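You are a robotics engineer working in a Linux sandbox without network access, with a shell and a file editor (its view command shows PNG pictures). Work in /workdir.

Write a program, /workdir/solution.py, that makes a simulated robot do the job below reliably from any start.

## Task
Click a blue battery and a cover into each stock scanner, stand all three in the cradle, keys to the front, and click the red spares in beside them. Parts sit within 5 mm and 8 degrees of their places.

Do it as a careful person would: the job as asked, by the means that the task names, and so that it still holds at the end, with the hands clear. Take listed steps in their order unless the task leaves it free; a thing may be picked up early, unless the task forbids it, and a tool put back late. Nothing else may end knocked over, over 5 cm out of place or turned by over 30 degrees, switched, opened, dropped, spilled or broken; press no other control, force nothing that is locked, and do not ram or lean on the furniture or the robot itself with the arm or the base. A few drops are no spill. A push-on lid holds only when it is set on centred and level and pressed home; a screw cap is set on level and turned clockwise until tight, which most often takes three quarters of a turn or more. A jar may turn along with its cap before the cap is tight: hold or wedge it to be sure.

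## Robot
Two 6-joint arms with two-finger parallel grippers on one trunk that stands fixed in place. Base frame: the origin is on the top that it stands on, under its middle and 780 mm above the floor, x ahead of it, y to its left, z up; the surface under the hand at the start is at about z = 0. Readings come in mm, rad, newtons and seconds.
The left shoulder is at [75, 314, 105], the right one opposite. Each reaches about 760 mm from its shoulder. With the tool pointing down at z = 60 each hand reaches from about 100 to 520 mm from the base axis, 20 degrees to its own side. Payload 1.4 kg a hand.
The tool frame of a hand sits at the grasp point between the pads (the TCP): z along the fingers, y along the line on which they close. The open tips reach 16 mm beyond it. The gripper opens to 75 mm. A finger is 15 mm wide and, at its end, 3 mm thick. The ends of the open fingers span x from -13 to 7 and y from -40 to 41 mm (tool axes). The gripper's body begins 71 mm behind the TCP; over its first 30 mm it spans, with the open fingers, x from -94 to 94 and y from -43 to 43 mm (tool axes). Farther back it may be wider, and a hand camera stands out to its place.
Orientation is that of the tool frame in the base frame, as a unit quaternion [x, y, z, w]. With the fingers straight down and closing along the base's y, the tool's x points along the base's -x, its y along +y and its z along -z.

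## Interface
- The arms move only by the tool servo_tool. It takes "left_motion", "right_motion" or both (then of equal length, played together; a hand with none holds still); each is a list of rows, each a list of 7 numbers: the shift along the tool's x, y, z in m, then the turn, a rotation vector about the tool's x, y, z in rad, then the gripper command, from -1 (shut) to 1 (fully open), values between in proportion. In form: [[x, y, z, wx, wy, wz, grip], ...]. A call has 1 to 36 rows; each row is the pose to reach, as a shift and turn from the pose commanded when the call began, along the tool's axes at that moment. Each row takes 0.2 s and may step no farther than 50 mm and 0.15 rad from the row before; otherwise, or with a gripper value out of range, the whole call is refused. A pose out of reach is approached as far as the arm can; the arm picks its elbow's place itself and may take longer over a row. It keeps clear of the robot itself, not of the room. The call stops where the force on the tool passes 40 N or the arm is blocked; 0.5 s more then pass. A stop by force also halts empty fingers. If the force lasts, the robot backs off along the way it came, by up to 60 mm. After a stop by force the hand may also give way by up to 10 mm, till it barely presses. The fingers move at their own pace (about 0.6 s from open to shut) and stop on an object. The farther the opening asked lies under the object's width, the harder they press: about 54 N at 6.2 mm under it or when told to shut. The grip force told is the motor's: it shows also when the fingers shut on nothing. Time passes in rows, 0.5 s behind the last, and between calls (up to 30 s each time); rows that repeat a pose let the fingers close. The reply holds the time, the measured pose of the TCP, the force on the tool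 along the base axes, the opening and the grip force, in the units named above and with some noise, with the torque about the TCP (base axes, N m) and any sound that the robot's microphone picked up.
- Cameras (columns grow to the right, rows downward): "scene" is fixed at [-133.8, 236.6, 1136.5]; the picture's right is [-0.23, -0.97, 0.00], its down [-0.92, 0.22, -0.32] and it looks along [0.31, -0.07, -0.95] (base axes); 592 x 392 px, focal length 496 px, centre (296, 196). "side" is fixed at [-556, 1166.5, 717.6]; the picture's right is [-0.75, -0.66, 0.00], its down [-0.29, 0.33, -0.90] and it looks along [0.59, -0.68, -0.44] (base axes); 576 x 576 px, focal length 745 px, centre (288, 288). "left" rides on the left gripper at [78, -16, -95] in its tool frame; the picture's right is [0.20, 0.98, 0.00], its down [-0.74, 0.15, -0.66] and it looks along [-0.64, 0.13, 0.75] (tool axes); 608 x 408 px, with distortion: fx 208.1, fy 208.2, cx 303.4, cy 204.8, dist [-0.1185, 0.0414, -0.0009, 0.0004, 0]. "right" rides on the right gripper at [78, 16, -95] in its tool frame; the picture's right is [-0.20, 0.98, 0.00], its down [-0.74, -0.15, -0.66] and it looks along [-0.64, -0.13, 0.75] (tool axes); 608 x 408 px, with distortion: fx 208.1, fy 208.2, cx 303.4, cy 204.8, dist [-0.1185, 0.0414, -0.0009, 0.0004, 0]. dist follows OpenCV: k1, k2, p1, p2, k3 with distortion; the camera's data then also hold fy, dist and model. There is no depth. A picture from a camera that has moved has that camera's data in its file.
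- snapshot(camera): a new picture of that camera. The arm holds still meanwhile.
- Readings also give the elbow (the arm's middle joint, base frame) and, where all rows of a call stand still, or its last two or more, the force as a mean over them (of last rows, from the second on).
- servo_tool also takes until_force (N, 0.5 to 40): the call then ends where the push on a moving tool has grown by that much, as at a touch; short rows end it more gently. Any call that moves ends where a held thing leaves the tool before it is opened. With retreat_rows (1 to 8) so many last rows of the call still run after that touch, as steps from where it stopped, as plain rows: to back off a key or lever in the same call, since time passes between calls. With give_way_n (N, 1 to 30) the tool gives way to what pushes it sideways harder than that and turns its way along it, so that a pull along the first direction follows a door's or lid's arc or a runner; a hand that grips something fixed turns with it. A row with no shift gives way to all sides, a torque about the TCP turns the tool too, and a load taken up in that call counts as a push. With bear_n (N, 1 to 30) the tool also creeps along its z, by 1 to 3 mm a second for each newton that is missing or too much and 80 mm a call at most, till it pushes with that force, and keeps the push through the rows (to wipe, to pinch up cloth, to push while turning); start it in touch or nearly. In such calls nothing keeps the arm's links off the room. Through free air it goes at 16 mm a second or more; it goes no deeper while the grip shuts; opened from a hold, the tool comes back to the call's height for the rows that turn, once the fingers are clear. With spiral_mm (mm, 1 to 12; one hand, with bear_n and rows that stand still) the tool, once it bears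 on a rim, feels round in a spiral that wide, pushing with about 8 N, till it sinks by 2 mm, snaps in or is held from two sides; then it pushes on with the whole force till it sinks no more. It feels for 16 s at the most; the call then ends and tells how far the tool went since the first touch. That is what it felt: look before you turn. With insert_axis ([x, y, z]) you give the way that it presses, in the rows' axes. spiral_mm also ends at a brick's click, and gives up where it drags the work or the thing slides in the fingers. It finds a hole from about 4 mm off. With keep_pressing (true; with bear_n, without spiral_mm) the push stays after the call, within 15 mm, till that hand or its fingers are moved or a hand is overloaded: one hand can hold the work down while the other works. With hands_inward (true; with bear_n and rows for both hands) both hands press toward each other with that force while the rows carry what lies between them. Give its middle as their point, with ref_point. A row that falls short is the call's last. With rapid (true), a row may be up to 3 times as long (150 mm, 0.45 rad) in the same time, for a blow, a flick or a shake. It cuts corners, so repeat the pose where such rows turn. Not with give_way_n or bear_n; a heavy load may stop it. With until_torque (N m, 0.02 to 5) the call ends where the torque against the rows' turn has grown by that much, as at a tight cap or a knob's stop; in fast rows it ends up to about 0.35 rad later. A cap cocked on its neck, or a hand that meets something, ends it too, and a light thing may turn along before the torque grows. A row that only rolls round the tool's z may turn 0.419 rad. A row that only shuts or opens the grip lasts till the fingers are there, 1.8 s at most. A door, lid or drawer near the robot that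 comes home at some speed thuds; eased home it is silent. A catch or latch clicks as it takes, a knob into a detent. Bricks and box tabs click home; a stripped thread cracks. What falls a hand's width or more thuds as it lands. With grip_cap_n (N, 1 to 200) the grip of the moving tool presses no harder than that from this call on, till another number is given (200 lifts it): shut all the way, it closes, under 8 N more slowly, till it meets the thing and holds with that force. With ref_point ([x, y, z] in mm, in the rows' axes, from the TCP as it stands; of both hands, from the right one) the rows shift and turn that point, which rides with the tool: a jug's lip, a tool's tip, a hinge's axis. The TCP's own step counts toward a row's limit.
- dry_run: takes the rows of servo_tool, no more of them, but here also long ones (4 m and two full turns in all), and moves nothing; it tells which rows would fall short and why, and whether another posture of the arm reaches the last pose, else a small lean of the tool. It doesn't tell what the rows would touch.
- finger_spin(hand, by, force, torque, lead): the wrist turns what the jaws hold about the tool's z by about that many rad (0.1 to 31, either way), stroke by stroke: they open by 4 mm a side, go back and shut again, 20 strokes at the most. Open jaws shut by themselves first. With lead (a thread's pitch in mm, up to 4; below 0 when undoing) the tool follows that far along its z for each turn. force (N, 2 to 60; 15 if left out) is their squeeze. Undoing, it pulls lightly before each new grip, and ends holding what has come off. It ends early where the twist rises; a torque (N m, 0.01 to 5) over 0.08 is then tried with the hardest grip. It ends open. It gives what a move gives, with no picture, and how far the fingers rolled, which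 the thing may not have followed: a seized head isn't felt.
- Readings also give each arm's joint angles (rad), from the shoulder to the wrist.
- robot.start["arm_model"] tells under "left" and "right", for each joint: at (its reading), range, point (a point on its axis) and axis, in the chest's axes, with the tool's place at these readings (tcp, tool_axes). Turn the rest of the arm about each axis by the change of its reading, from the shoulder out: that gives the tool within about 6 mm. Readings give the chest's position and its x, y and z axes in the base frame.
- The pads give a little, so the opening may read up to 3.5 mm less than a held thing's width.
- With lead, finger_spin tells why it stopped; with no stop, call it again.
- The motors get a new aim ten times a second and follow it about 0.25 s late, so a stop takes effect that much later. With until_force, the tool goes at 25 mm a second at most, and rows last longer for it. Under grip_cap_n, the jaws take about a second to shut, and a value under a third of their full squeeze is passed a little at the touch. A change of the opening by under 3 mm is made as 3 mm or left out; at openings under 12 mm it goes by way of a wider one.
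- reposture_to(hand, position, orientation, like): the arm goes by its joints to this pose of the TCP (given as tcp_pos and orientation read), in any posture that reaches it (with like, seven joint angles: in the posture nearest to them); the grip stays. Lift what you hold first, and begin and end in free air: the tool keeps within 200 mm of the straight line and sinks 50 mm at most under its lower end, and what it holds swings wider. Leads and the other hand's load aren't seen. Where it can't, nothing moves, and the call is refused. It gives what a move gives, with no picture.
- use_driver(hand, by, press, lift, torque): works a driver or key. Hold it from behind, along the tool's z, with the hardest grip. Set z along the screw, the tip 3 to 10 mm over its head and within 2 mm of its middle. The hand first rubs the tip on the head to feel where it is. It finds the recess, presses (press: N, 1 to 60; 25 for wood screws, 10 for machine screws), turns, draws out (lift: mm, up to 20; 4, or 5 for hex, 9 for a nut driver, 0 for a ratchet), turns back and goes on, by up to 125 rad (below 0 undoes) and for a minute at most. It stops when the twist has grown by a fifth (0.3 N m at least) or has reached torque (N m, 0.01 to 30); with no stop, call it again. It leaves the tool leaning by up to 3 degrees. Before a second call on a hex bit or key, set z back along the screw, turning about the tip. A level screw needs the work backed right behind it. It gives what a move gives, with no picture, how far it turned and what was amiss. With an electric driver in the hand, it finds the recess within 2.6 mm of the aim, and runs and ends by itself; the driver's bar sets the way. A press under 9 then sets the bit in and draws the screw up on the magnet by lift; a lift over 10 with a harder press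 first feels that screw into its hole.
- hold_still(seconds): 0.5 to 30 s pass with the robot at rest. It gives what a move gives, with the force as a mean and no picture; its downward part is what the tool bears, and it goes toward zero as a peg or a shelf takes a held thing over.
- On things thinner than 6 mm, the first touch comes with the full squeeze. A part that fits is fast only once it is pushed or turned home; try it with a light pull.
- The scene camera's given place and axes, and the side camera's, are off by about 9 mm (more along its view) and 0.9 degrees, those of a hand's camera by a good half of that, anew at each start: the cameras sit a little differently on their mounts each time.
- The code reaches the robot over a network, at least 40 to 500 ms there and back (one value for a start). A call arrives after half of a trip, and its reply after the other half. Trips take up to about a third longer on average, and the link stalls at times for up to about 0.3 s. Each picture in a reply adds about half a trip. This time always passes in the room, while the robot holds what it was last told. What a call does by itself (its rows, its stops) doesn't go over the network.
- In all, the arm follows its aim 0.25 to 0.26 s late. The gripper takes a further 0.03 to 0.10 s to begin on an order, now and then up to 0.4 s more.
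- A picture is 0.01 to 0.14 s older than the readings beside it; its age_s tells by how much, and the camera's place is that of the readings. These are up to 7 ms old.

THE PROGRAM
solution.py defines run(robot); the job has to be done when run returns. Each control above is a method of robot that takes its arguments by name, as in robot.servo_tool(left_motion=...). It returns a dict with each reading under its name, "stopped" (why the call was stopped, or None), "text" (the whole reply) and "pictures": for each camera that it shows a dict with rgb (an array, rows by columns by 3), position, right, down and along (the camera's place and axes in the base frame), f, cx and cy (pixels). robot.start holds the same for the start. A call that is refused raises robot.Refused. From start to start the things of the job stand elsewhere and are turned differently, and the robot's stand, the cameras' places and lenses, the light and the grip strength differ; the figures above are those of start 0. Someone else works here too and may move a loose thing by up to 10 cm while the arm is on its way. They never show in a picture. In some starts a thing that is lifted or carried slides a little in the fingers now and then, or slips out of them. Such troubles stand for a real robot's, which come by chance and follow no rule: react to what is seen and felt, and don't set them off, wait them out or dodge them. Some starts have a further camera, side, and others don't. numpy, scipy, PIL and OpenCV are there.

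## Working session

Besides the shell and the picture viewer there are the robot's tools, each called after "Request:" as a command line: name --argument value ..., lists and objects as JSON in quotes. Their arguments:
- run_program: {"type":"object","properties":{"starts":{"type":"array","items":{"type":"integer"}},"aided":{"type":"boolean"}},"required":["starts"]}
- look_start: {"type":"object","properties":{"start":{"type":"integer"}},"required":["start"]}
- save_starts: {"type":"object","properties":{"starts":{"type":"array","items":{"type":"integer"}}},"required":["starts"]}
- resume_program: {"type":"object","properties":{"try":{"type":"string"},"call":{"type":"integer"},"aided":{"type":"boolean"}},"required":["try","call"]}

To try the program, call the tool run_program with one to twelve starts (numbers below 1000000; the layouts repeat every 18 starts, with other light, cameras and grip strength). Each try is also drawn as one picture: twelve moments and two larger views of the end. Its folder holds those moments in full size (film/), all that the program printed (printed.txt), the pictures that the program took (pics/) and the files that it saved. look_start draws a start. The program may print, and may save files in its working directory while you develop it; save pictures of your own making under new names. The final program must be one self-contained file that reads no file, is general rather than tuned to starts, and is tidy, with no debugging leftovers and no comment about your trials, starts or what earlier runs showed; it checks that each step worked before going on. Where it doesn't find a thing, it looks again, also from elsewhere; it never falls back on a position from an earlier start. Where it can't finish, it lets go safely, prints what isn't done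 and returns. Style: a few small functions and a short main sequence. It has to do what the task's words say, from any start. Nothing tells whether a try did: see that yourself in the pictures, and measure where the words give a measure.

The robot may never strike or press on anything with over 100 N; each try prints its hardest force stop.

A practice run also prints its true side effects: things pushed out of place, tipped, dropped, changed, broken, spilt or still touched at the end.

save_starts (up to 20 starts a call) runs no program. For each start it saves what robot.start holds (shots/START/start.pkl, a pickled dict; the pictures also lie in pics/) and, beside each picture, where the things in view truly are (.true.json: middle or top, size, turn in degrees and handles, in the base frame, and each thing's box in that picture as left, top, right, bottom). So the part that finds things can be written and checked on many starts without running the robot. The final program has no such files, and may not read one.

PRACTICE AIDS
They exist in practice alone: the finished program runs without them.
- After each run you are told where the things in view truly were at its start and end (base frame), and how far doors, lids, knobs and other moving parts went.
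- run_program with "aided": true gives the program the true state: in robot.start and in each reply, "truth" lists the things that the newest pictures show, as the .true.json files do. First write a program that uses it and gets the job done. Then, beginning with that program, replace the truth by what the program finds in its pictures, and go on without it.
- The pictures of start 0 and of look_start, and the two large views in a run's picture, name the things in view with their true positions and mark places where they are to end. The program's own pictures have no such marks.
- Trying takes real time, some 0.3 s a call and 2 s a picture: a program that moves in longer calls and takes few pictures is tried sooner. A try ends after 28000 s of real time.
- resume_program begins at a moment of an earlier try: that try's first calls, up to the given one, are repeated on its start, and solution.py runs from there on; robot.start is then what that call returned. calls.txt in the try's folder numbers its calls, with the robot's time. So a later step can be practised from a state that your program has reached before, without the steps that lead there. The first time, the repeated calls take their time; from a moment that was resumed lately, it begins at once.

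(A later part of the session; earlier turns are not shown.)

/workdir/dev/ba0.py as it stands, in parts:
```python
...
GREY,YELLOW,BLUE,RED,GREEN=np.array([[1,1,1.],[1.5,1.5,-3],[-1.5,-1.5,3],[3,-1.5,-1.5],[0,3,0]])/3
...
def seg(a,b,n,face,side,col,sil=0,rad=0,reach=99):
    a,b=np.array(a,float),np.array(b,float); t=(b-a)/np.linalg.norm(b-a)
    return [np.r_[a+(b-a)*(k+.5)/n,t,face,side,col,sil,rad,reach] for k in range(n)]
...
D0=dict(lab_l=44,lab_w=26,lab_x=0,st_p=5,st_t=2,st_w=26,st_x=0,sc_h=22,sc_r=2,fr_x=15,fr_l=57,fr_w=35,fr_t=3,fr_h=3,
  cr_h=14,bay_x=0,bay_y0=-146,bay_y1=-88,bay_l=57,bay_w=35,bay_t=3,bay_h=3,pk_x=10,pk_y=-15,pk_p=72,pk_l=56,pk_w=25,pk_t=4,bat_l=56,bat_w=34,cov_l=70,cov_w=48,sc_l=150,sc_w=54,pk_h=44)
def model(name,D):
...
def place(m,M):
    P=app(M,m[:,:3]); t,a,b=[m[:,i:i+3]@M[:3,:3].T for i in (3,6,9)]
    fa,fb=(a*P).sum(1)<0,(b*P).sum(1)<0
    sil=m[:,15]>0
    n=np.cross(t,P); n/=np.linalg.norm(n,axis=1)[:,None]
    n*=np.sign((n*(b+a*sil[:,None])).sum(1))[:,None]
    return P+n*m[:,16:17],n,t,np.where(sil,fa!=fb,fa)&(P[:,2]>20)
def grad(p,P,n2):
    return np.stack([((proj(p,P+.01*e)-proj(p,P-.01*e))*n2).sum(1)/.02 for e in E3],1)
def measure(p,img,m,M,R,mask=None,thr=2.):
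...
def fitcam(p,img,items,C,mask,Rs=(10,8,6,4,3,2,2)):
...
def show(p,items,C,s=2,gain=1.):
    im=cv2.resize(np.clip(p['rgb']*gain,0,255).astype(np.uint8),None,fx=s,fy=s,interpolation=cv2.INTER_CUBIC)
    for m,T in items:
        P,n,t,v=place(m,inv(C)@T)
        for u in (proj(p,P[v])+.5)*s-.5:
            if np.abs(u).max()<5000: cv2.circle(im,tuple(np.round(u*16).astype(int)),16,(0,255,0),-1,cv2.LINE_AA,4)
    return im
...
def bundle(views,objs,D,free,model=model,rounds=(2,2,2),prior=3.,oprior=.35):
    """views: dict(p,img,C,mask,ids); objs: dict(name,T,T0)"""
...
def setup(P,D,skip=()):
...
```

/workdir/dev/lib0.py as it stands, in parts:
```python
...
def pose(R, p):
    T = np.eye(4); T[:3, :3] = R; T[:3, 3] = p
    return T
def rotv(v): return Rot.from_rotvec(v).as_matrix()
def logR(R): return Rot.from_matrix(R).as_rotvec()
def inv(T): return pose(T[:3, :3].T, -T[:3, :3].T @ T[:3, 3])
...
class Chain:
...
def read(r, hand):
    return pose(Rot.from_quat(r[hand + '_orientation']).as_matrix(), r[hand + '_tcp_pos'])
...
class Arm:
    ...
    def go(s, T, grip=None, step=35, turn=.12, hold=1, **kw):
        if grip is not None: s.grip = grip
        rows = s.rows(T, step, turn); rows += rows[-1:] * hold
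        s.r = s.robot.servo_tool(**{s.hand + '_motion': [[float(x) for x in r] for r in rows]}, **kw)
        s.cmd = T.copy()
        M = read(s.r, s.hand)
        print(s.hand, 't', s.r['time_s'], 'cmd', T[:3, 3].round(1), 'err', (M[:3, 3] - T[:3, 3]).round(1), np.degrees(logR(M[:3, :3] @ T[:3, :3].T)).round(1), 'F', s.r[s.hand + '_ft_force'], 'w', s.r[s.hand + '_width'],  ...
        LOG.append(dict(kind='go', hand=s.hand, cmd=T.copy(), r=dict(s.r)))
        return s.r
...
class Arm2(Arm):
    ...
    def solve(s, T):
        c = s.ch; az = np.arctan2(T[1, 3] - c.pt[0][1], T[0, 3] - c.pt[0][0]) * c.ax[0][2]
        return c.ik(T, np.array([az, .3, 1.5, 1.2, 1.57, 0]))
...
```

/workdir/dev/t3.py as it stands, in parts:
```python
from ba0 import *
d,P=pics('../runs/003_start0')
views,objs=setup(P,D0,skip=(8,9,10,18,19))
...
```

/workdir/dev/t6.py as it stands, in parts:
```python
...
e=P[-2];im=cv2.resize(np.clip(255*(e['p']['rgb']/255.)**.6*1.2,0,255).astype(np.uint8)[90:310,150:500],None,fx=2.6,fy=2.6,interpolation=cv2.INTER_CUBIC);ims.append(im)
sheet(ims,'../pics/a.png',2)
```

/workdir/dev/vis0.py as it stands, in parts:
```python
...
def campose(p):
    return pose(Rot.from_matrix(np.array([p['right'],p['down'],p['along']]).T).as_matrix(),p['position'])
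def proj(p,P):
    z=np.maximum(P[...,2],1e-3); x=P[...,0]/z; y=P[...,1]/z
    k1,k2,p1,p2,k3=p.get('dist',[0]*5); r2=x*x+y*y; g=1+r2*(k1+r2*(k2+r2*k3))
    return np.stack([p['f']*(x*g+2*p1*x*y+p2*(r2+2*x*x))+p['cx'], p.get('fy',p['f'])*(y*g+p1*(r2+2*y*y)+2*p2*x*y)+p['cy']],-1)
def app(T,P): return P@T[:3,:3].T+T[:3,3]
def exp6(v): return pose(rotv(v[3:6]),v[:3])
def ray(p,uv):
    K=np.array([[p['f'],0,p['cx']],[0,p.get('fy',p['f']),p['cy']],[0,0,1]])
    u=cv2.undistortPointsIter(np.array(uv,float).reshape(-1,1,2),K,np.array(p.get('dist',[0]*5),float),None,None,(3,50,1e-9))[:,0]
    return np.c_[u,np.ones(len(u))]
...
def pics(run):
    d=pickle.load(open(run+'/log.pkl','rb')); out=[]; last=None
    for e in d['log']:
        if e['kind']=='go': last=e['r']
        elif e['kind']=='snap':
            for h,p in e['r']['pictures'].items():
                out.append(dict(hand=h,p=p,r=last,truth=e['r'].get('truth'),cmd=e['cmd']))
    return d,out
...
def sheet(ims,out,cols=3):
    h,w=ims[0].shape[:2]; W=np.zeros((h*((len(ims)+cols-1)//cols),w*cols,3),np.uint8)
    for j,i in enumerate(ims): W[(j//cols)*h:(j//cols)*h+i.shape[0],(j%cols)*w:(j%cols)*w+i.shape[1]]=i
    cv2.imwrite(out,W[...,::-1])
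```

View /workdir/pics/a.png

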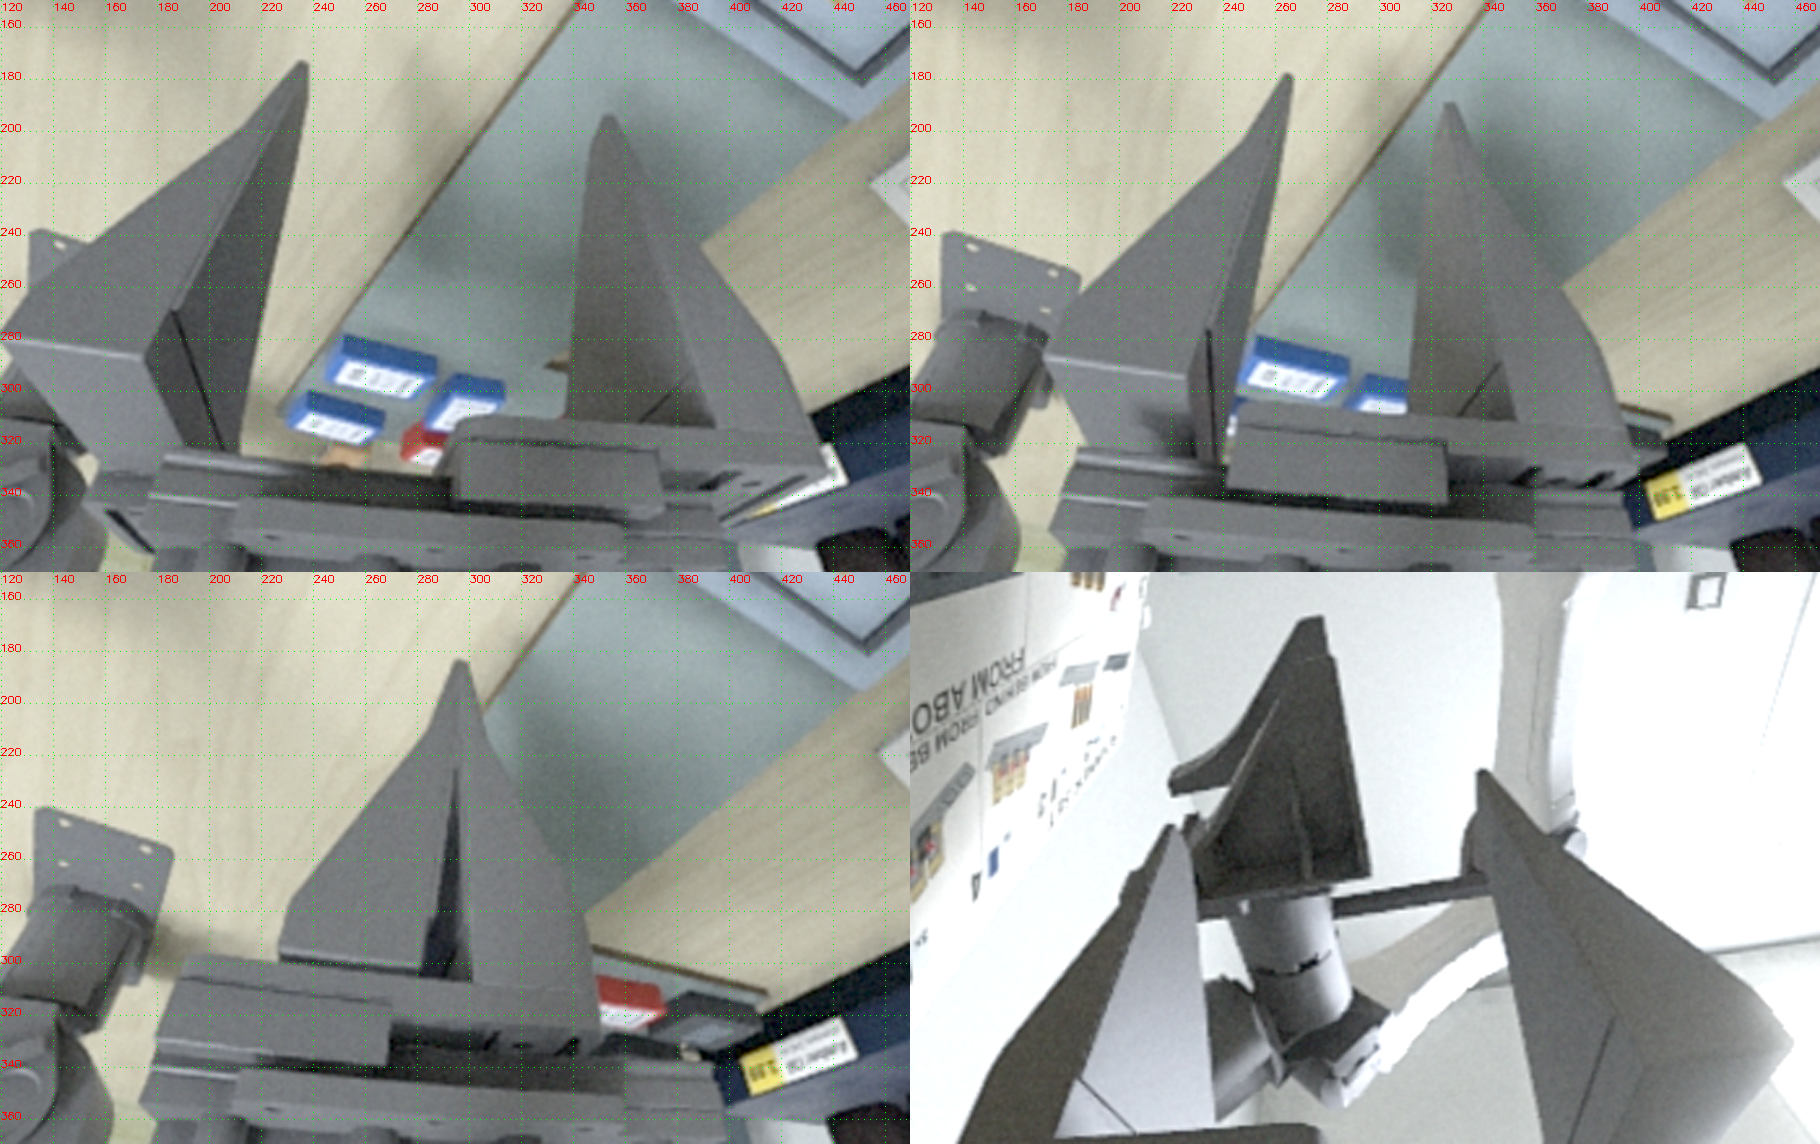

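```bash
cd /workdir/dev; cat > t7.py <<'E'
from ba0 import *
d,P=pics('../runs/004_start1')
e=P[22];p=e['p'];X=inv(read(e['r'],'left'))@campose(p)
def tri(uvs,ws,s):
    def f(x): return np.concatenate([proj(p,app(inv(X),x+[0,s*w/2,0]))-uv for uv,w in zip(np.array(uvs),ws)])
    r=least_squares(f,[0,0,0.]);return r.x,np.abs(r.fun).max()
W=[75.1,38,0]
print('apexL',tri([(235.5,173),(265,178),(296,183.5)],W,-1))
print('apexR',tri([(354,193.5),(327.5,189),(296,183.5)],W,1))
print('baseL outer',tri([(121,280),(171,286.5),(226,294)],W,-1))
print('baseL inner',tri([(174,287),(226,294),(281,301)],W,-1))
print('line start L',tri([(187,269),(234.5,276)],W,-1))
print('R knee',tri([(411,272),(375,265),(335,260)],W,1))
print('R base',tri([(437,331),(398,329),(351,327)],W,1))
print('R slide',tri([(293,343),(241,336)],W,1))
def plane(uv,ax,val):
    r=ray(p,[uv])[0]@X[:3,:3].T; t=(val-X[ax,3])/r[ax]; return X[:3,3]+t*r
for uv in [(238,176),(238,188),(230,230),(213,310)]: print('E1L',plane(uv,1,-37.5-1.5))
for uv in [(350,195),(346,208),(342,250),(338,308)]: print('E1R',plane(uv,1,37.5-1.5))
for uv in [(233,174),(213,203),(165,240),(128,268)]: print('E2L',plane(uv,0,4))
for uv in [(357,195),(370,218),(385,237),(411,272)]: print('E2R',plane(uv,0,4))
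E
python3 t7.py
```

```text
apexL (array([ 2.18, -5.95, 11.48]), np.float64(0.4526080213707928))
apexR (array([ 4.03, -5.81,  8.6 ]), np.float64(0.9615849433806147))
baseL outer (array([ -0.22, -29.82, -61.4 ]), np.float64(1.668299544709896))
baseL inner (array([  2.97,  -9.62, -62.89]), np.float64(0.9554084874611704))
line start L (array([ -0.51,  -9.17, -53.55]), np.float64(0.2158872466699222))
R knee (array([  5.08,  11.99, -44.87]), np.float64(2.6467293919848203))
R base (array([  0.08,  17.4 , -69.75]), np.float64(0.8436594759206173))
R slide (array([ -6.1 , -40.68, -73.84]), np.float64(1.455585545512804))
E1L [  8.93 -39.    -0.42]
E1L [  0.47 -39.    -0.22]
E1L [-14.42 -39.   -19.28]
E1L [-32.35 -39.   -56.21]
E1R [-8.5  36.   23.74]
E1R [-18.72  36.    20.62]
E1R [-38.11  36.    -3.93]
E1R [-59.32  36.   -37.7 ]
E2L [  4.   -43.86   7.63]
E2L [  4.   -46.85 -19.28]
E2L [  4.   -58.25 -44.79]
E2L [  4.   -64.73 -58.76]
E2R [ 4.   33.26  7.64]
E2R [  4.    37.11 -12.26]
E2R [  4.    42.44 -25.41]
E2R [  4.    49.88 -45.59]
```

```bash
cd /workdir/dev; cat > t8.py <<'E'
from ba0 import *
import glob
views=[];keys=[]
def X0(h):
    s=1 if h=='left' else -1
    al=np.array([-.6428,.133*s,.7544]);r=np.array([.2025*s,.9793,0]);
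    return pose(Rot.from_matrix(np.array([r,np.cross(al,r),al]).T).as_matrix(),[78.3,-15.7*s,-95.5])
for run in ['003_start0','004_start1','004_start2','004_start3','004_start5']:
    d,P=pics('../runs/'+run)
    for h in('left','right'):
        st=int(run.split('start')[1])
        for w in (75,38,0):
            es=[e for e in P if e['hand']==h and abs(e['r'][h+'_width']-w)<.4 and not e['r']['stopped']]
            if es: views.append(dict(key=(st,h),p=es[0]['p'],img=np.mean([e['p']['rgb'] for e in es],0),w=w,n=len(es)))
for i in range(18):
    s=pickle.load(open(f'../shots/{i}/start.pkl','rb'))
    for h in('left','right'):
        if i not in(0,1,2,3,5): views.append(dict(key=(i,h),p=s['pictures'][h],img=s['pictures'][h]['rgb'].astype(float),w=75,n=1))
F0=dict(a1=-14,a2=-45,b1x=3,b1y=2.5,b2x=3,b2y=5,c1y=7,c2y=18,tx=3,tz=12)
def fmodel(F,w):
    o=[];cam=np.array([.6,0,-.8])
    for s in(-1,1):
        y=lambda d:s*(w/2+d)
        if w>30: o+=seg((F['a1'],y(0),5),(F['a2'],y(0),-35),14,cam,(-.3,-s,.3),-GREY)
        o+=seg((F['b1x'],y(F['b1y']),8),(F['b2x'],y(F['b2y']),-10),6,cam,(0,s,0),-GREY)
        o+=seg((F['b2x'],y(F['c1y']),-18),(F['b2x'],y(F['c2y']),-42),10,cam,(0,s,0),-GREY)
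        o+=seg((F['tx'],y(.5),F['tz']),(F['tx'],y(1.5),F['tz']),2,cam,(.7,0,.7),-GREY)
    return np.array(o)
X={}
def score(p,img,m,M):
    P,n,t,v=place(m,M);uv=proj(p,P);n2=proj(p,P+.1*n)-uv;tt=proj(p,P+.1*t)-uv;tt/=np.linalg.norm(tt,axis=1)[:,None]
    nn=np.c_[-tt[:,1],tt[:,0]];n2=nn*np.sign((nn*n2).sum(1))[:,None]
    g=np.log(gaussian_filter(img.mean(2),1.2)+10);f=lambda u:map_coordinates(g,[u[...,1],u[...,0]],order=1)
    sh=np.array([(x,y) for x in range(-16,17) for y in range(-16,17)],float)
    u=uv[None]+sh[:,None];sc=np.tanh(4*(f(u+1.5*n2)-f(u-1.5*n2))).sum(1)
    return sh[sc.argmax()]
for v in views:
    if v['key'] not in X:
        x=X0(v['key'][1]);sh=score(v['p'],v['img'],fmodel(F0,75),inv(x));X[v['key']]=x@exp6([-sh[0]*.55,-sh[1]*.55,0,0,0,0])
keys=list(X);F=dict(F0);fk=list(F)
for R in(5,4,3,3,2,2):
    meas=[measure(v['p'],v['img'],fmodel(F,v['w']),inv(X[v['key']]),R,thr=3) for v in views]
    for it in range(3):
        N=6*len(keys)+len(fk);H=np.zeros((N,N));B=np.zeros(N);ab=[]
        for v,(idx,uv,n2,st) in zip(views,meas):
            M=inv(X[v['key']]);P=place(fmodel(F,v['w'])[idx],M)[0];g=grad(v['p'],P,n2)
            Ad=np.stack([((place(fmodel({**F,k:F[k]+.1},v['w'])[idx],M)[0]-P)*g).sum(1)/.1 for k in fk],1)
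            Jm=np.c_[g,np.cross(P,g),Ad];b=((uv-proj(v['p'],P))*n2).sum(1);w=1/(1+(b/(R/5))**2)/.4**2*(1 if v['n']==1 and v['w']==75 else 4);ab.append(b)
            ix=np.r_[6*keys.index(v['key'])+np.arange(6),6*len(keys)+np.arange(len(fk))]
            H[np.ix_(ix,ix)]+=Jm.T@(Jm*w[:,None]);B[ix]+=Jm.T@(b*w)
        pr=np.r_[np.tile([1/9]*3+[(57/.35)**2]*3,len(keys)),[1/25]*len(fk)]
        for j,k in enumerate(keys):
            E=inv(X0(k[1]))@X[k];B[6*j:6*j+6]+=pr[:6]*np.r_[E[:3,3],logR(E[:3,:3])]
        x=np.linalg.solve(H+np.diag(pr),B)
        for j,k in enumerate(keys): X[k]=X[k]@inv(exp6(x[6*j:6*j+6]))
        for j,k in enumerate(fk): F[k]+=x[6*len(keys)+j]
    print(np.median(np.abs(np.concatenate(ab))),{k:round(float(x),1) for k,x in F.items()})
A=np.array([np.r_[X[k][:3,3]-X0(k[1])[:3,3],np.degrees(logR(X[k][:3,:3]@X0(k[1])[:3,:3].T))] for k in keys])
for k,a in list(zip(keys,A))[:10]: print(k,a)
print(A.mean(0),A.std(0),np.abs(A).max(0))
ims=[show(dict(v['p'],rgb=v['img']),[(fmodel(F,v['w']),np.eye(4))],X[v['key']],3,1.6)[450:960,420:1330] for v in views[:6]]
sheet(ims,'../pics/a.png',2)
pickle.dump(X,open('mounts.pkl','wb'))
E
python3 t8.py
```

```text
0.2403241739992939 {'a1': -16.9, 'a2': -44.3, 'b1x': 4.6, 'b1y': 3.2, 'b2x': 6.1, 'b2y': 5.4, 'c1y': 8.0, 'c2y': 18.0, 'tx': 7.0, 'tz': 10.6}
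0.20185536267991777 {'a1': -18.4, 'a2': -45.2, 'b1x': 5.0, 'b1y': 3.4, 'b2x': 6.1, 'b2y': 5.8, 'c1y': 8.6, 'c2y': 18.6, 'tx': 5.2, 'tz': 14.9}
0.1759683899406239 {'a1': -18.1, 'a2': -45.2, 'b1x': 4.9, 'b1y': 3.2, 'b2x': 5.9, 'b2y': 5.7, 'c1y': 8.4, 'c2y': 18.4, 'tx': 6.8, 'tz': 12.1}
0.17496871651142523 {'a1': -18.1, 'a2': -45.2, 'b1x': 4.9, 'b1y': 3.3, 'b2x': 5.9, 'b2y': 5.7, 'c1y': 8.4, 'c2y': 18.4, 'tx': 4.8, 'tz': 14.9}
0.15382280260840042 {'a1': -17.7, 'a2': -45.1, 'b1x': 5.0, 'b1y': 3.0, 'b2x': 5.8, 'b2y': 5.6, 'c1y': 8.3, 'c2y': 18.3, 'tx': 6.6, 'tz': 12.0}
0.1544832456444317 {'a1': -17.5, 'a2': -44.9, 'b1x': 5.0, 'b1y': 3.0, 'b2x': 5.9, 'b2y': 5.6, 'c1y': 8.2, 'c2y': 18.1, 'tx': 5.0, 'tz': 14.0}
(0, 'left') [-0.54 -3.03  0.07  0.2   0.24 -1.29]
(0, 'right') [-6.58  3.56  2.63  0.11 -0.08  0.14]
(1, 'left') [ 1.46  5.25  1.09  0.59  0.29 -0.1 ]
(1, 'right') [-2.77 -3.92  1.26 -0.39 -0.28  0.24]
(2, 'left') [-3.8   1.06  4.83 -0.    0.07 -0.3 ]
(2, 'right') [-4.74 -0.66  8.4  -0.52  0.07  0.26]
(3, 'left') [-1.5  -4.7   1.26 -0.46 -0.05 -0.22]
(3, 'right') [-2.67 -1.19 -3.74 -0.41  0.24  0.5 ]
(5, 'left') [-3.26  4.73  2.07 -0.69  0.3  -0.47]
(5, 'right') [-4.24  3.02 -3.63  0.42  0.51  0.07]
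[-0.01  1.72  0.68  0.01  0.12 -0.13] [4.68 4.68 3.6  0.36 0.33 0.33] [13.18 10.41  8.4   0.69  0.89  1.29]
```

View /workdir/pics/a.png

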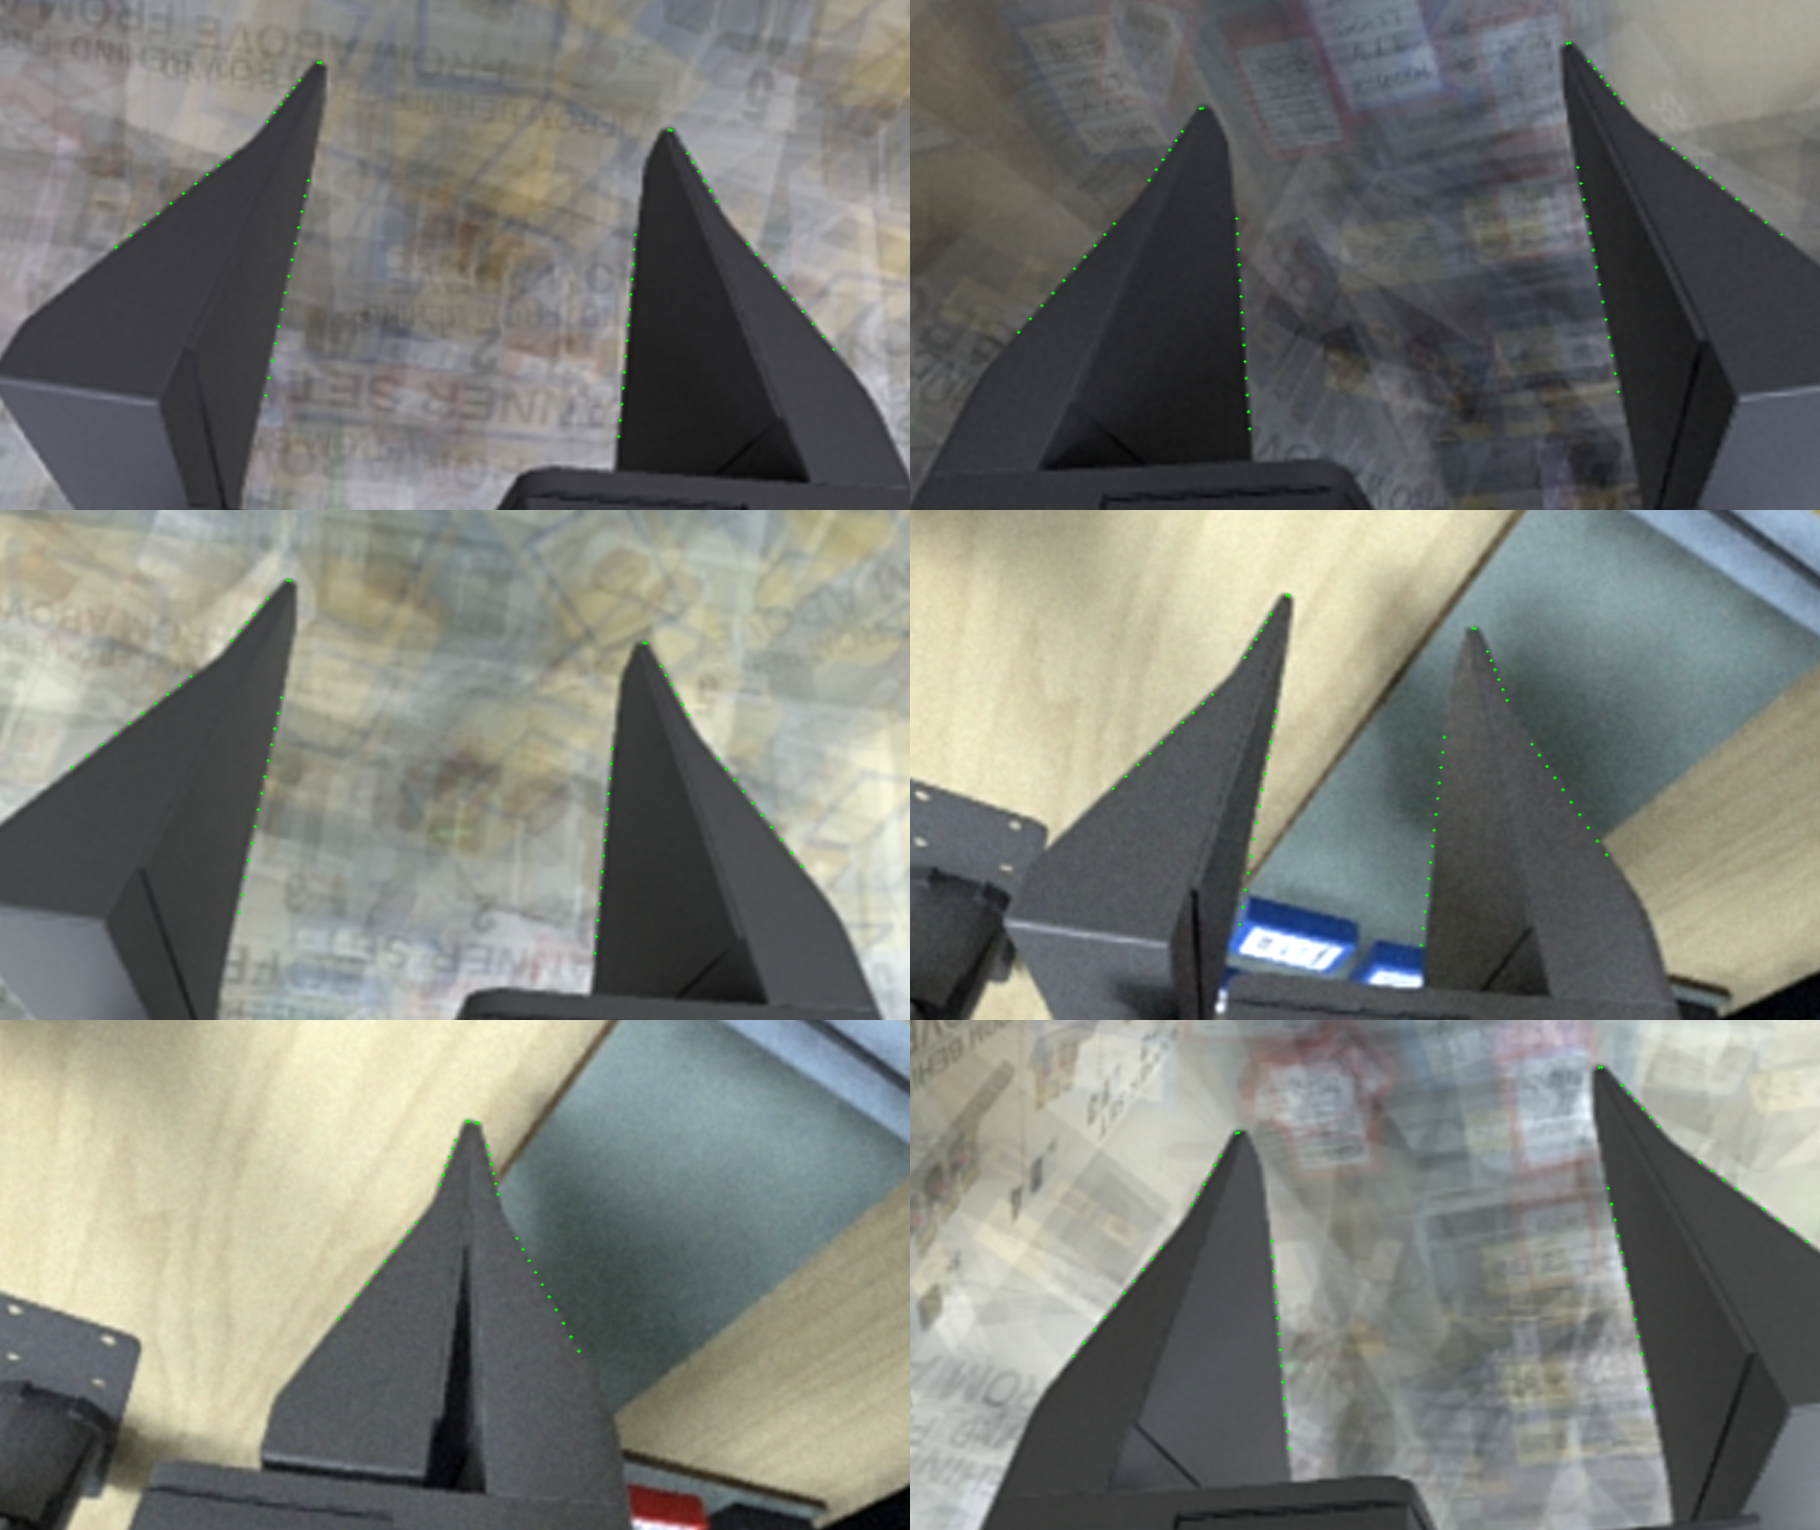

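```bash
cd /workdir/dev; cat > t9.py <<'E'
from ba0 import *
X=pickle.load(open('mounts.pkl','rb'))
def X0(h):
    s=1 if h=='left' else -1
    al=np.array([-.6428,.133*s,.7544]);r=np.array([.2025*s,.9793,0]);
    return pose(Rot.from_matrix(np.array([r,np.cross(al,r),al]).T).as_matrix(),[78.3,-15.7*s,-95.5])
D1=dict(D0);D1.update(st_p=4,st_t=1.8,st_w=28,sc_h=20.5,sc_r=3.5,fr_x=-12,fr_l=57.2,fr_w=35.2,fr_t=2.8,fr_h=4,cr_h=12,bay_y0=-152,bay_y1=-90,bay_l=57.2,bay_w=35.2,bay_t=2.8,bay_h=4,pk_y=-16,pk_p=75,pk_l=61.4,pk_w=27.2,pk_t=3.3,bat_l=55.3,bat_w=33.3,cov_l=69.3,cov_w=47.3,lab_l=44.3,lab_w=26.3)
def coarse(v,items):
    p=v['p'];best=None;g=gaussian_filter(v['img'],(1.2,1.2,0));U=[];Nn=[];Cc=[]
    for m,T in items:
        P,n,t,vis=place(m,inv(v['C'])@T);vis&=m[:,17]>2;uv=proj(p,P[vis]);n2=proj(p,P[vis]+.1*n[vis])-uv
        ok=(uv[:,0]>20)&(uv[:,0]<588)&(uv[:,1]>20)&(uv[:,1]<388);ok[ok]&=~v['mask'][uv[ok,1].astype(int),uv[ok,0].astype(int)]
        U.append(uv[ok]);Nn.append((n2/np.linalg.norm(n2,axis=1)[:,None])[ok]);Cc.append(m[vis][ok,12:15])
    U,Nn,Cc=map(np.vstack,(U,Nn,Cc))
    sh=np.array([(x,y) for x in range(-18,19) for y in range(-18,19)],float);u=U[None]+sh[:,None]
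    f=lambda u:(g[np.clip(np.round(u[...,1]).astype(int),0,407),np.clip(np.round(u[...,0]).astype(int),0,607)]*Cc).sum(-1)
    s=sh[np.tanh((f(u-1.2*Nn)-f(u+1.2*Nn))/15).sum(1).argmax()]
    v['C']=v['C']@exp6([0,0,0,s[1]/215,-s[0]/215,0])
V=[];O=[]
for run,use in [('003_start0',[0,1,2,3,4,5,6,7,11,12,13,14,15,16,17,20]),('004_start1',list(range(10))+list(range(13,22))),('004_start2',list(range(10))+[13,14,15]),('004_start3',list(range(10))+[13,14,15]),('004_start5',list(range(10))+[13,14,15])]:
    d,P=pics('../runs/'+run);st=int(run.split('start')[1])
    views,objs=setup(P,D1,skip=[i for i in range(len(P)) if i not in use])
    for v in views:
        h=v['e']['hand'];v['X']=X[(st,h)];v['G']=campose(v['p'])@inv(X0(h));v['C']=v['G']@v['X'];v['st']=st;v['ch']=Chain(d['start'],h)
        items=[(model(objs[j]['name'],D1),objs[j]['T']) for j in v['ids']]
        coarse(v,items)
        v['C']=fitcam(v['p'],v['img'],items,v['C'],v['mask'],(6,5,4,3,3,2))[0]
        v['ids']=[j+len(O) for j in v['ids']]
    V+=views;O+=objs
free=[k for k in D0 if k not in('pk_h',)]
D=bundle(V,O,D1,free,rounds=(3,2,2,2))
out=[]
for v in V:
    e=v['e'];G=v['G'];G1=v['C']@inv(v['X'])
    print(v['st'],v['i'],e['hand'][0],G[:3,3].round(),(G1-G)[:3,3].round(1),np.degrees(logR(G1[:3,:3]@G[:3,:3].T)).round(1),(np.sqrt(np.diag(v['cov']))*[1,1,1,57,57,57])[[2,3]].round(1))
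    out.append(dict(st=v['st'],hand=e['hand'],G=G,C=v['C'],X=v['X'],cov=v['cov'],q=np.array(e['r'][e['hand']+'_joint angles'])[J],ch=v['ch']))
pickle.dump(out,open('errs.pkl','wb'))
E
time python3 t9.py
```

```text
median 0.14556329361250764
median 0.14245382123095562
median 0.14188603721506063
median 0.14167462570888986
{'lab_l': (44.35, 0.03), 'lab_w': (26.32, 0.02), 'lab_x': (0.06, 0.01), 'st_p': (4.02, 0.0), 'st_t': (1.93, 0.01), 'st_w': (28.24, 0.03), 'st_x': (0.54, 0.02), 'sc_h': (19.94, 0.07), 'sc_r': (4.08, 0.09), 'fr_x': (-11.72, 0.03), 'fr_l': (57.34, 0.06), 'fr_w': (35.19, 0.04), 'fr_t': (2.73, 0.02), 'fr_h': (3.08, 0.05), 'cr_h': (12.19, 0.07), 'bay_x': (0.8, 0.33), 'bay_y0': (-150.75, 0.56), 'bay_y1': (-88.62, 0.48), 'bay_l': (57.27, 0.09), 'bay_w': (35.06, 0.06), 'bay_t': (2.93, 0.02), 'bay_h': (3.77, 0.04), 'pk_x': (0.78, 0.33), 'pk_y': (-15.32, 0.39), 'pk_p': (75.15, 0.1), 'pk_l': (61.31, 0.09), 'pk_w': (27.19, 0.04), 'pk_t': (3.36, 0.01), 'bat_l': (55.03, 0.03), 'bat_w': (33.33, 0.02), 'cov_l': (68.9, 0.05), 'cov_w': (47.42, 0.03), 'sc_l': (149.55, 0.13), 'sc_w': (53.52, 0.06)}
0 0 r [ 382. -201.  141.] [-3.7  3.2  1.8] [-0.3 -1.4  0.1] [0.2 0.1]
0 1 r [ 431. -199.  112.] [-4.   3.6  1.1] [-0.4 -1.4  0.1] [0.2 0.1]
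0 2 r [ 331. -200.  110.] [-3.3  2.   1.7] [-0.2 -1.4 -0.1] [0.2 0. ]
0 3 r [ 261. -200.  111.] [-3.7  3.3  1.7] [-0.3 -1.4 -0. ] [0.2 0.1]
0 4 r [ 217. -160.   71.] [-3.9  4.3  1.5] [ 0.1 -1.2 -0. ] [0.2 0.1]
0 5 r [ 382. -160.   72.] [-3.5  3.8  1.1] [-0.1 -1.3  0.1] [0.1 0.1]
0 6 r [ 468. -162.   72.] [-4.1  3.2  0.6] [-0.4 -1.5  0. ] [0.2 0.1]
0 7 r [ 300. -100.  131.] [-3.5  2.5  0.9] [ 0.  -1.2 -0.3] [0.2 0.1]
0 11 l [203. 570.  91.] [-3.6  0.9 -0.4] [-0.2 -0.1 -0.8] [0.3 0.1]
0 12 l [358. 582. 108.] [-2.6  0.2 -0.3] [-0.1 -0.2 -0.9] [0.2 0.1]
0 13 l [266. 539. 146.] [-3.1  1.   0.3] [-0.2 -0.3 -1.1] [0.3 0.1]
0 14 l [243. 400. 135.] [-2.6  1.3  2.5] [ 0.4 -0.4 -0.9] [0.3 0.1]
0 15 l [240. 269. 135.] [-2.  -0.1  2.9] [ 0.8 -1.  -0.9] [0.4 0.1]
0 16 l [235. 160. 115.] [-0.8 -0.9  1.9] [ 0.8 -1.3 -0.8] [0.5 0.1]
0 17 l [235. 160. 144.] [-1.5  0.5  1.5] [ 1.1 -1.2 -0.4] [0.5 0.1]
0 20 l [216. 101. 134.] [ 0.7 -0.6  1.2] [ 0.8 -1.9 -0.7] [0.5 0.1]
1 0 r [ 431. -249.  101.] [-4.4 -0.8  1.3] [ 0.2 -0.   1.5] [0.1 0.1]
1 1 r [ 332. -250.  110.] [-4.4 -2.4  1.3] [0.2 0.1 1.4] [0.1 0. ]
1 2 r [ 262. -249.  112.] [-4.3 -1.9  0.7] [-0.2  0.1  1.4] [0.2 0. ]
1 3 r [ 332. -249.  111.] [-4.7 -1.2  1.5] [0.2 0.1 1.6] [0.2 0. ]
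1 4 r [ 330. -230.  129.] [-1.2 -4.8  0.9] [0.2 0.1 1.3] [0.2 0.1]
1 5 r [ 331. -231.  132.] [-3.7  2.8  1. ] [-0.1  0.4  1.5] [0.2 0.1]
1 6 r [ 330. -229.  131.] [ 0.8 -4.5  0.7] [0.1 0.3 1.3] [0.2 0.1]
1 7 r [ 301. -249.  150.] [-6.5 -1.9 -2.7] [-0.8  0.3  1.4] [0.2 0.1]
1 8 r [244.  11. 102.] [ 2.8 -8.5 -0.7] [-1.3 -0.6  1.9] [1.5 0.2]
1 9 r [244.  70. 100.] [ 4.6 -9.3 -4.2] [-1.2 -0.7  1.8] [0.7 0.1]
1 13 l [368. 508. 103.] [-3.7 -1.9 -0.1] [-0.6  0.2 -2.4] [0.3 0.1]
1 14 l [282. 489. 138.] [-2.5 -1.6  0.5] [-1.1 -0.3 -2.6] [0.3 0. ]
1 15 l [279. 490. 139.] [ 0.1 -5.9  1. ] [-1.2 -0.1 -2.6] [0.3 0.1]
1 16 l [262. 348. 139.] [2.1 1.7 0.7] [-0.6  1.2 -1.5] [0.4 0.1]
1 17 l [243. 280. 200.] [-5.4  1.9 -1.4] [ 1.1  0.4 -1.8] [0.5 0.1]
1 18 l [261. 218. 118.] [-2.7  3.7  1.6] [ 0.4  0.1 -1.8] [0.4 0.1]
1 19 l [260. 110. 120.] [-1.7  4.4  0.9] [ 0.8 -0.2 -1.9] [0.5 0.1]
1 20 l [260. 106. 120.] [-5.4  8.1 -2.1] [-0.9 -5.   0.4] [0.3 0.1]
1 21 l [261. 110. 120.] [-2.2  1.2  1.3] [ 0.5  0.5 -2. ] [0.6 0.2]
2 0 r [ 429. -200.  101.] [-3.7 -0.9  1.5] [2.2 1.2 1.1] [0.1 0.1]
2 1 r [ 330. -200.  109.] [-3.5 -1.1  2.3] [2.3 1.4 1. ] [0.1 0. ]
2 2 r [ 261. -202.  112.] [-4.  -0.3  2.1] [1.9 1.5 1.1] [0.2 0. ]
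2 3 r [ 330. -200.  110.] [-3.9  0.1  2.3] [2.2 1.3 1.3] [0.1 0. ]
2 4 r [ 329. -180.  131.] [-1.5 -4.3 -0.2] [2.1 1.7 0.9] [0.2 0.1]
2 5 r [ 329. -181.  130.] [-3.1  4.4  2.7] [2.  1.5 1.2] [0.2 0.1]
2 6 r [ 329. -181.  131.] [ 0.1 -3.7 -1.2] [1.8 2.  0.9] [0.2 0.1]
2 7 r [ 301. -200.  150.] [-7.3 -0.4 -3.2] [0.7 1.8 2.4] [0.2 0.1]
2 8 r [243.  58. 101.] [  1.4 -10.6  -0.8] [-0.6  2.   1.7] [0.8 0.1]
2 9 r [243. 120. 100.] [  4.7 -11.6  -4.7] [-0.5  1.7  2.1] [0.7 0.1]
2 13 l [369. 561. 101.] [-2.5 -1.5  0.4] [ 0.  -0.  -2.3] [0.2 0.1]
2 14 l [281. 538. 138.] [-2.8 -1.7  2.9] [-1.2 -0.8 -2.7] [0.3 0.1]
2 15 l [279. 541. 139.] [ 0.6 -7.   3.1] [-0.6 -0.2 -2.6] [0.3 0. ]
3 0 r [ 429. -198.  102.] [-2.2  1.   1.2] [-1.4  0.6 -3.8] [0.2 0.1]
3 1 r [ 329. -201.  109.] [-1.9 -1.3  0.8] [-1.5  0.3 -3.9] [0.2 0. ]
3 2 r [ 261. -200.  111.] [-1.9 -1.4  0.3] [-1.7  0.1 -3.8] [0.2 0.1]
3 3 r [ 332. -201.  111.] [-2.2 -0.2  0.7] [-1.3  0.2 -3.7] [0.2 0. ]
3 4 r [ 328. -179.  131.] [-2.4 -7.1  0.9] [-1.4 -0.2 -4. ] [0.2 0.1]
3 5 r [ 330. -182.  132.] [ 2.5  0.8 -0.3] [-1.5  0.5 -3.8] [0.2 0.1]
3 6 r [ 329. -181.  131.] [-0.5 -9.2  1.1] [-1.6 -0.2 -4. ] [0.2 0.1]
3 7 r [ 300. -201.  150.] [-4.5 -0.2 -3.2] [ 0.2  0.3 -3.5] [0.2 0.1]
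3 8 r [245.  61. 101.] [ -1.8 -11.6  -1.5] [-3.2 -1.2 -4.2] [2.1 0.3]
3 9 r [242. 120. 101.] [  2.2 -12.3  -8.6] [-2.9  0.5 -3.8] [0.7 0.1]
3 13 l [368. 560. 100.] [-1.6 -9.5 -3.4] [-2.8  1.7 -1.4] [0.2 0.1]
3 14 l [281. 541. 137.] [  1.8 -10.2  -0.6] [-3.6  1.  -1.7] [0.3 0.1]
3 15 l [280. 541. 141.] [  4.3 -11.9 -10.5] [-1.7 -1.1 -0.9] [0.4 0.1]
5 0 r [ 427. -200.  102.] [-3.2 -0.1  1.8] [-1.2 -0.6  2.5] [0.2 0.1]
5 1 r [ 332. -200.  110.] [-2.9 -1.1  1.5] [-1.2 -0.7  2.5] [0.2 0. ]
5 2 r [ 260. -199.  111.] [-2.6 -1.6  0.7] [-1.2 -1.   2.6] [0.2 0.1]
5 3 r [ 332. -201.  111.] [-3.3 -0.2  1.5] [-1.2 -0.8  2.7] [0.2 0. ]
5 4 r [ 327. -181.  130.] [ 0.9 -3.3  2.2] [-1.1 -1.   2.5] [0.2 0.1]
5 5 r [ 331. -181.  130.] [-2.8  3.6  0.4] [-1.4 -0.6  2.6] [0.2 0.1]
5 6 r [ 330. -181.  132.] [ 3.3 -2.4  2.8] [-1.3 -1.   2.4] [0.2 0.1]
5 7 r [ 301. -201.  150.] [-5.4  0.1 -1. ] [-2.4 -0.8  2.1] [0.2 0.1]
5 8 r [243.  60. 102.] [ 2.2 -4.7 -1. ] [-1.9 -2.2  2.5] [0.9 0.1]
5 9 r [243. 120.  99.] [ 4.4 -5.4 -5.2] [-2.  -2.5  2. ] [0.7 0.1]
5 13 l [369. 559. 100.] [-3.5  3.8  1.4] [-1.3 -2.9 -1.6] [0.2 0.1]
5 14 l [280. 540. 137.] [-1.5  3.5  0.1] [-1.6 -3.5 -1.5] [0.3 0. ]
5 15 l [279. 540. 140.] [0.1 0.6 2.3] [-0.9 -3.4 -1.7] [0.3 0.1]
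real	0m39.107s
user	0m39.026s
sys	0m1.166s
```

```bash
cd /workdir/dev; cat > t10.py <<'E'
from ba0 import *
out=pickle.load(open('errs.pkl','rb'))
out=[o for i,o in enumerate(out) if np.sqrt(o['cov'][2,2])<1]
def frames(c,q):
    T=np.eye(4);A=[];P=[]
    for a,p,d in zip(c.ax,c.pt,q-c.at):
        A.append(T[:3,:3]@a);P.append(app(T,p));R=rotv(a*d);T=T@pose(R,p-R@p)
    return np.array(A),np.array(P),T@c.T0
for o in out:
    A,P,T=frames(o['ch'],o['q']);o['J']=np.c_[np.cross(A,T[:3,3]-P),A].T
    ms=[(1,1.5,(P[1]+P[2])/2),(2,1.,(P[2]+P[3])/2),(3,.45,(P[3]+P[4])/2),(4,.4,P[5]),(5,.7,app(T,np.array([-35,0,-70.])))]
    o['tau']=np.array([sum(m*9.8e-3*A[j]@np.cross(c-P[j],[0,0,-1]) for k,m,c in ms if k>=j) for j in range(6)])
keys=sorted({(o['st'],o['hand']) for o in out})
def solve(mount,sag,verbose=True):
    def res(x,raw=False):
        r=[]
        for o in out:
            k=keys.index((o['st'],o['hand']));y=x[9+12*k:21+12*k]
            dq=y[:6]+np.r_[0,x[3:8]]*o['tau']*sag
            d=o['J']@dq;G=o['G'].copy();G=pose(rotv(d[3:])@G[:3,:3],G[:3,3]+d[:3])
            C=G@exp6(np.r_[x[:3],0,0,0])@exp6(y[6:]*mount)@o['X'];E=inv(o['C'])@C;e=np.r_[E[:3,3],logR(E[:3,:3])]
            if raw:
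                G1=o['C']@inv(o['X']);G2=C@inv(o['X']);r.append(np.r_[(G1-G2)[:3,3],np.degrees(logR(G1[:3,:3]@G2[:3,:3].T))])
            else: r.append(np.linalg.solve(np.linalg.cholesky(o['cov']+np.diag([.25]*3+[(.1/57)**2]*3)),e))
        if raw: return np.array(r)
        return np.r_[np.concatenate(r),x[9:]/np.tile([.05]*6+[1,1,1,.007,.007,.007],len(keys)),x[3:9]/.05]
    s=least_squares(res,np.zeros(9+12*len(keys)),loss='soft_l1',x_scale='jac',max_nfev=15)
    R=res(s.x,True);print('cost',s.cost,'tool',s.x[:3],'sag deg/Nm',np.degrees(s.x[3:8]),'rms',1.48*np.median(np.abs(R),0))
    if verbose:
        for k,key in enumerate(keys): y=s.x[9+12*k:21+12*k];print(key,np.degrees(y[:6]),y[6:9],np.degrees(y[9:]))
        for o,r in zip(out,R):
            if np.abs(r[:3]).max()>1.8 or np.abs(r[3:]).max()>.6: print(o['st'],o['hand'],o['G'][:3,3],r)
solve(0,0,False);solve(0,1,False);solve(1,1)
print(out[0]['tau'],out[4]['tau'])
E
time python3 t10.py
```

```text
cost 575.5706682736998 tool [ 3.94  0.39 -4.62] sag deg/Nm [-0.  0. -0.  0.  0.] rms [1.03 1.03 0.8  0.28 0.2  0.21]
cost 558.661321794277 tool [ 4.12  0.42 -1.19] sag deg/Nm [ 0.02  0.01  0.5   2.45 -0.15] rms [0.89 1.19 0.92 0.29 0.2  0.21]
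cost 543.7649097972994 tool [ 2.02  0.37 -1.  ] sag deg/Nm [ 0.02  0.    0.5   1.83 -0.15] rms [0.76 0.98 0.66 0.28 0.18 0.18]
(0, 'left') [-0.01  0.33 -0.18  0.12  0.57 -0.46] [-0.04 -1.05 -1.07] [-0.1 -0.9  0.4]
(0, 'right') [ 0.16 -0.22 -0.17 -0.22  0.19  0.09] [2.86 2.15 0.35] [ 0.2  -0.85  0.06]
(1, 'left') [-0.04  0.02  0.11  0.34 -0.06 -1.04] [-0.49  0.21 -0.74] [-0.07 -0.32  0.93]
(1, 'right') [-0.15 -0.1   0.09  0.09 -0.07 -0.98] [ 2.1  -0.61 -0.34] [ 0.06 -0.09 -0.6 ]
(2, 'left') [ 0.21 -0.12 -0.06  0.22 -0.89 -1.94] [ 1.48  0.61 -0.97] [-0.23 -0.1   0.41]
(2, 'right') [-0.86  0.21  0.04  0.23 -1.94 -0.99] [ 1.65 -1.03 -1.48] [-0.46  0.19 -0.91]
(3, 'left') [ 0.75  0.25  0.2   0.84 -0.75 -0.23] [-0.82 -0.76 -0.42] [0.96 0.7  0.15]
(3, 'right') [-0.26  0.35 -0.07  0.24  1.23  2.45] [ 1.68  1.12 -1.2 ] [0.18 0.08 1.12]
(5, 'left') [-0.93 -0.26  0.04 -0.79 -1.96 -1.67] [ 0.73  0.85 -0.01] [ 1.18 -1.    0.68]
(5, 'right') [ 0.75 -0.1  -0.15 -0.16  1.45 -1.1 ] [ 2.3  -0.19 -0.14] [ 0.04  0.01 -0.73]
0 right [ 299.87 -100.36  131.41] [ 0.94  2.5  -0.55 -0.51  0.07 -0.27]
0 left [235.1  160.02 115.  ] [-0.08 -1.96  0.77  0.03 -0.36  0.05]
0 left [215.76 100.92 133.91] [ 0.4  -2.75  0.12  0.93 -1.16  0.12]
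1 right [244.21  69.69 100.41] [ 3.19 -2.33 -2.47 -0.74 -0.14  0.56]
1 left [367.76 508.41 102.96] [ 0.74 -1.4  -0.01 -0.61 -0.29 -0.51]
1 left [281.99 488.53 137.62] [ 0.91 -1.2  -0.35 -0.82 -0.47 -0.68]
1 left [278.89 489.63 139.06] [ 2.62 -3.01  0.19 -1.01 -0.65 -0.7 ]
1 left [261.81 348.15 138.82] [ 5.39  0.7  -0.57 -0.43  0.95  0.46]
1 left [259.71 105.96 119.56] [-5.44  5.18 -2.95 -1.02 -5.4   2.38]
2 right [ 329.07 -180.09  130.58] [ 0.46 -0.77 -0.03  0.67 -0.28 -0.13]
2 right [ 329.44 -181.    130.41] [0.2  0.75 0.37 0.04 0.81 0.17]
2 right [ 329.2  -181.07  131.02] [-0.14 -0.98 -0.42  0.72  0.07 -0.17]
2 right [243.16  58.31 100.52] [ 1.02 -4.41  0.24 -0.49 -0.19  0.36]
2 right [242.59 119.74 100.06] [ 2.69 -4.05 -2.04 -0.07  0.19  0.36]
3 right [ 429.06 -198.4   102.  ] [0.87 2.84 2.13 0.19 0.08 0.03]
3 right [242.46 119.99 101.16] [ 0.96 -3.6  -4.69 -1.32 -0.03  0.34]
3 left [281.23 541.42 137.5 ] [ 1.08 -2.24  0.44 -0.88  0.15 -0.51]
3 left [280.1  541.   141.31] [ 1.62 -3.41 -9.92  0.43 -0.34  0.27]
5 right [242.5   60.15 101.94] [ 2.85 -1.15 -1.69 -1.25 -0.5   0.23]
5 right [243.44 119.85  99.06] [ 4.76 -1.33 -4.13 -1.21 -0.39  0.21]
5 left [278.94 540.08 140.33] [-0.13  1.05  0.14 -1.62 -0.32 -0.31]
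[ 0.    8.55  5.05  0.03  0.02 -0.  ] [ 0.    4.31  4.97  0.03  0.04 -0.  ]
real	0m47.924s
user	0m51.643s
sys	0m0.101s
```

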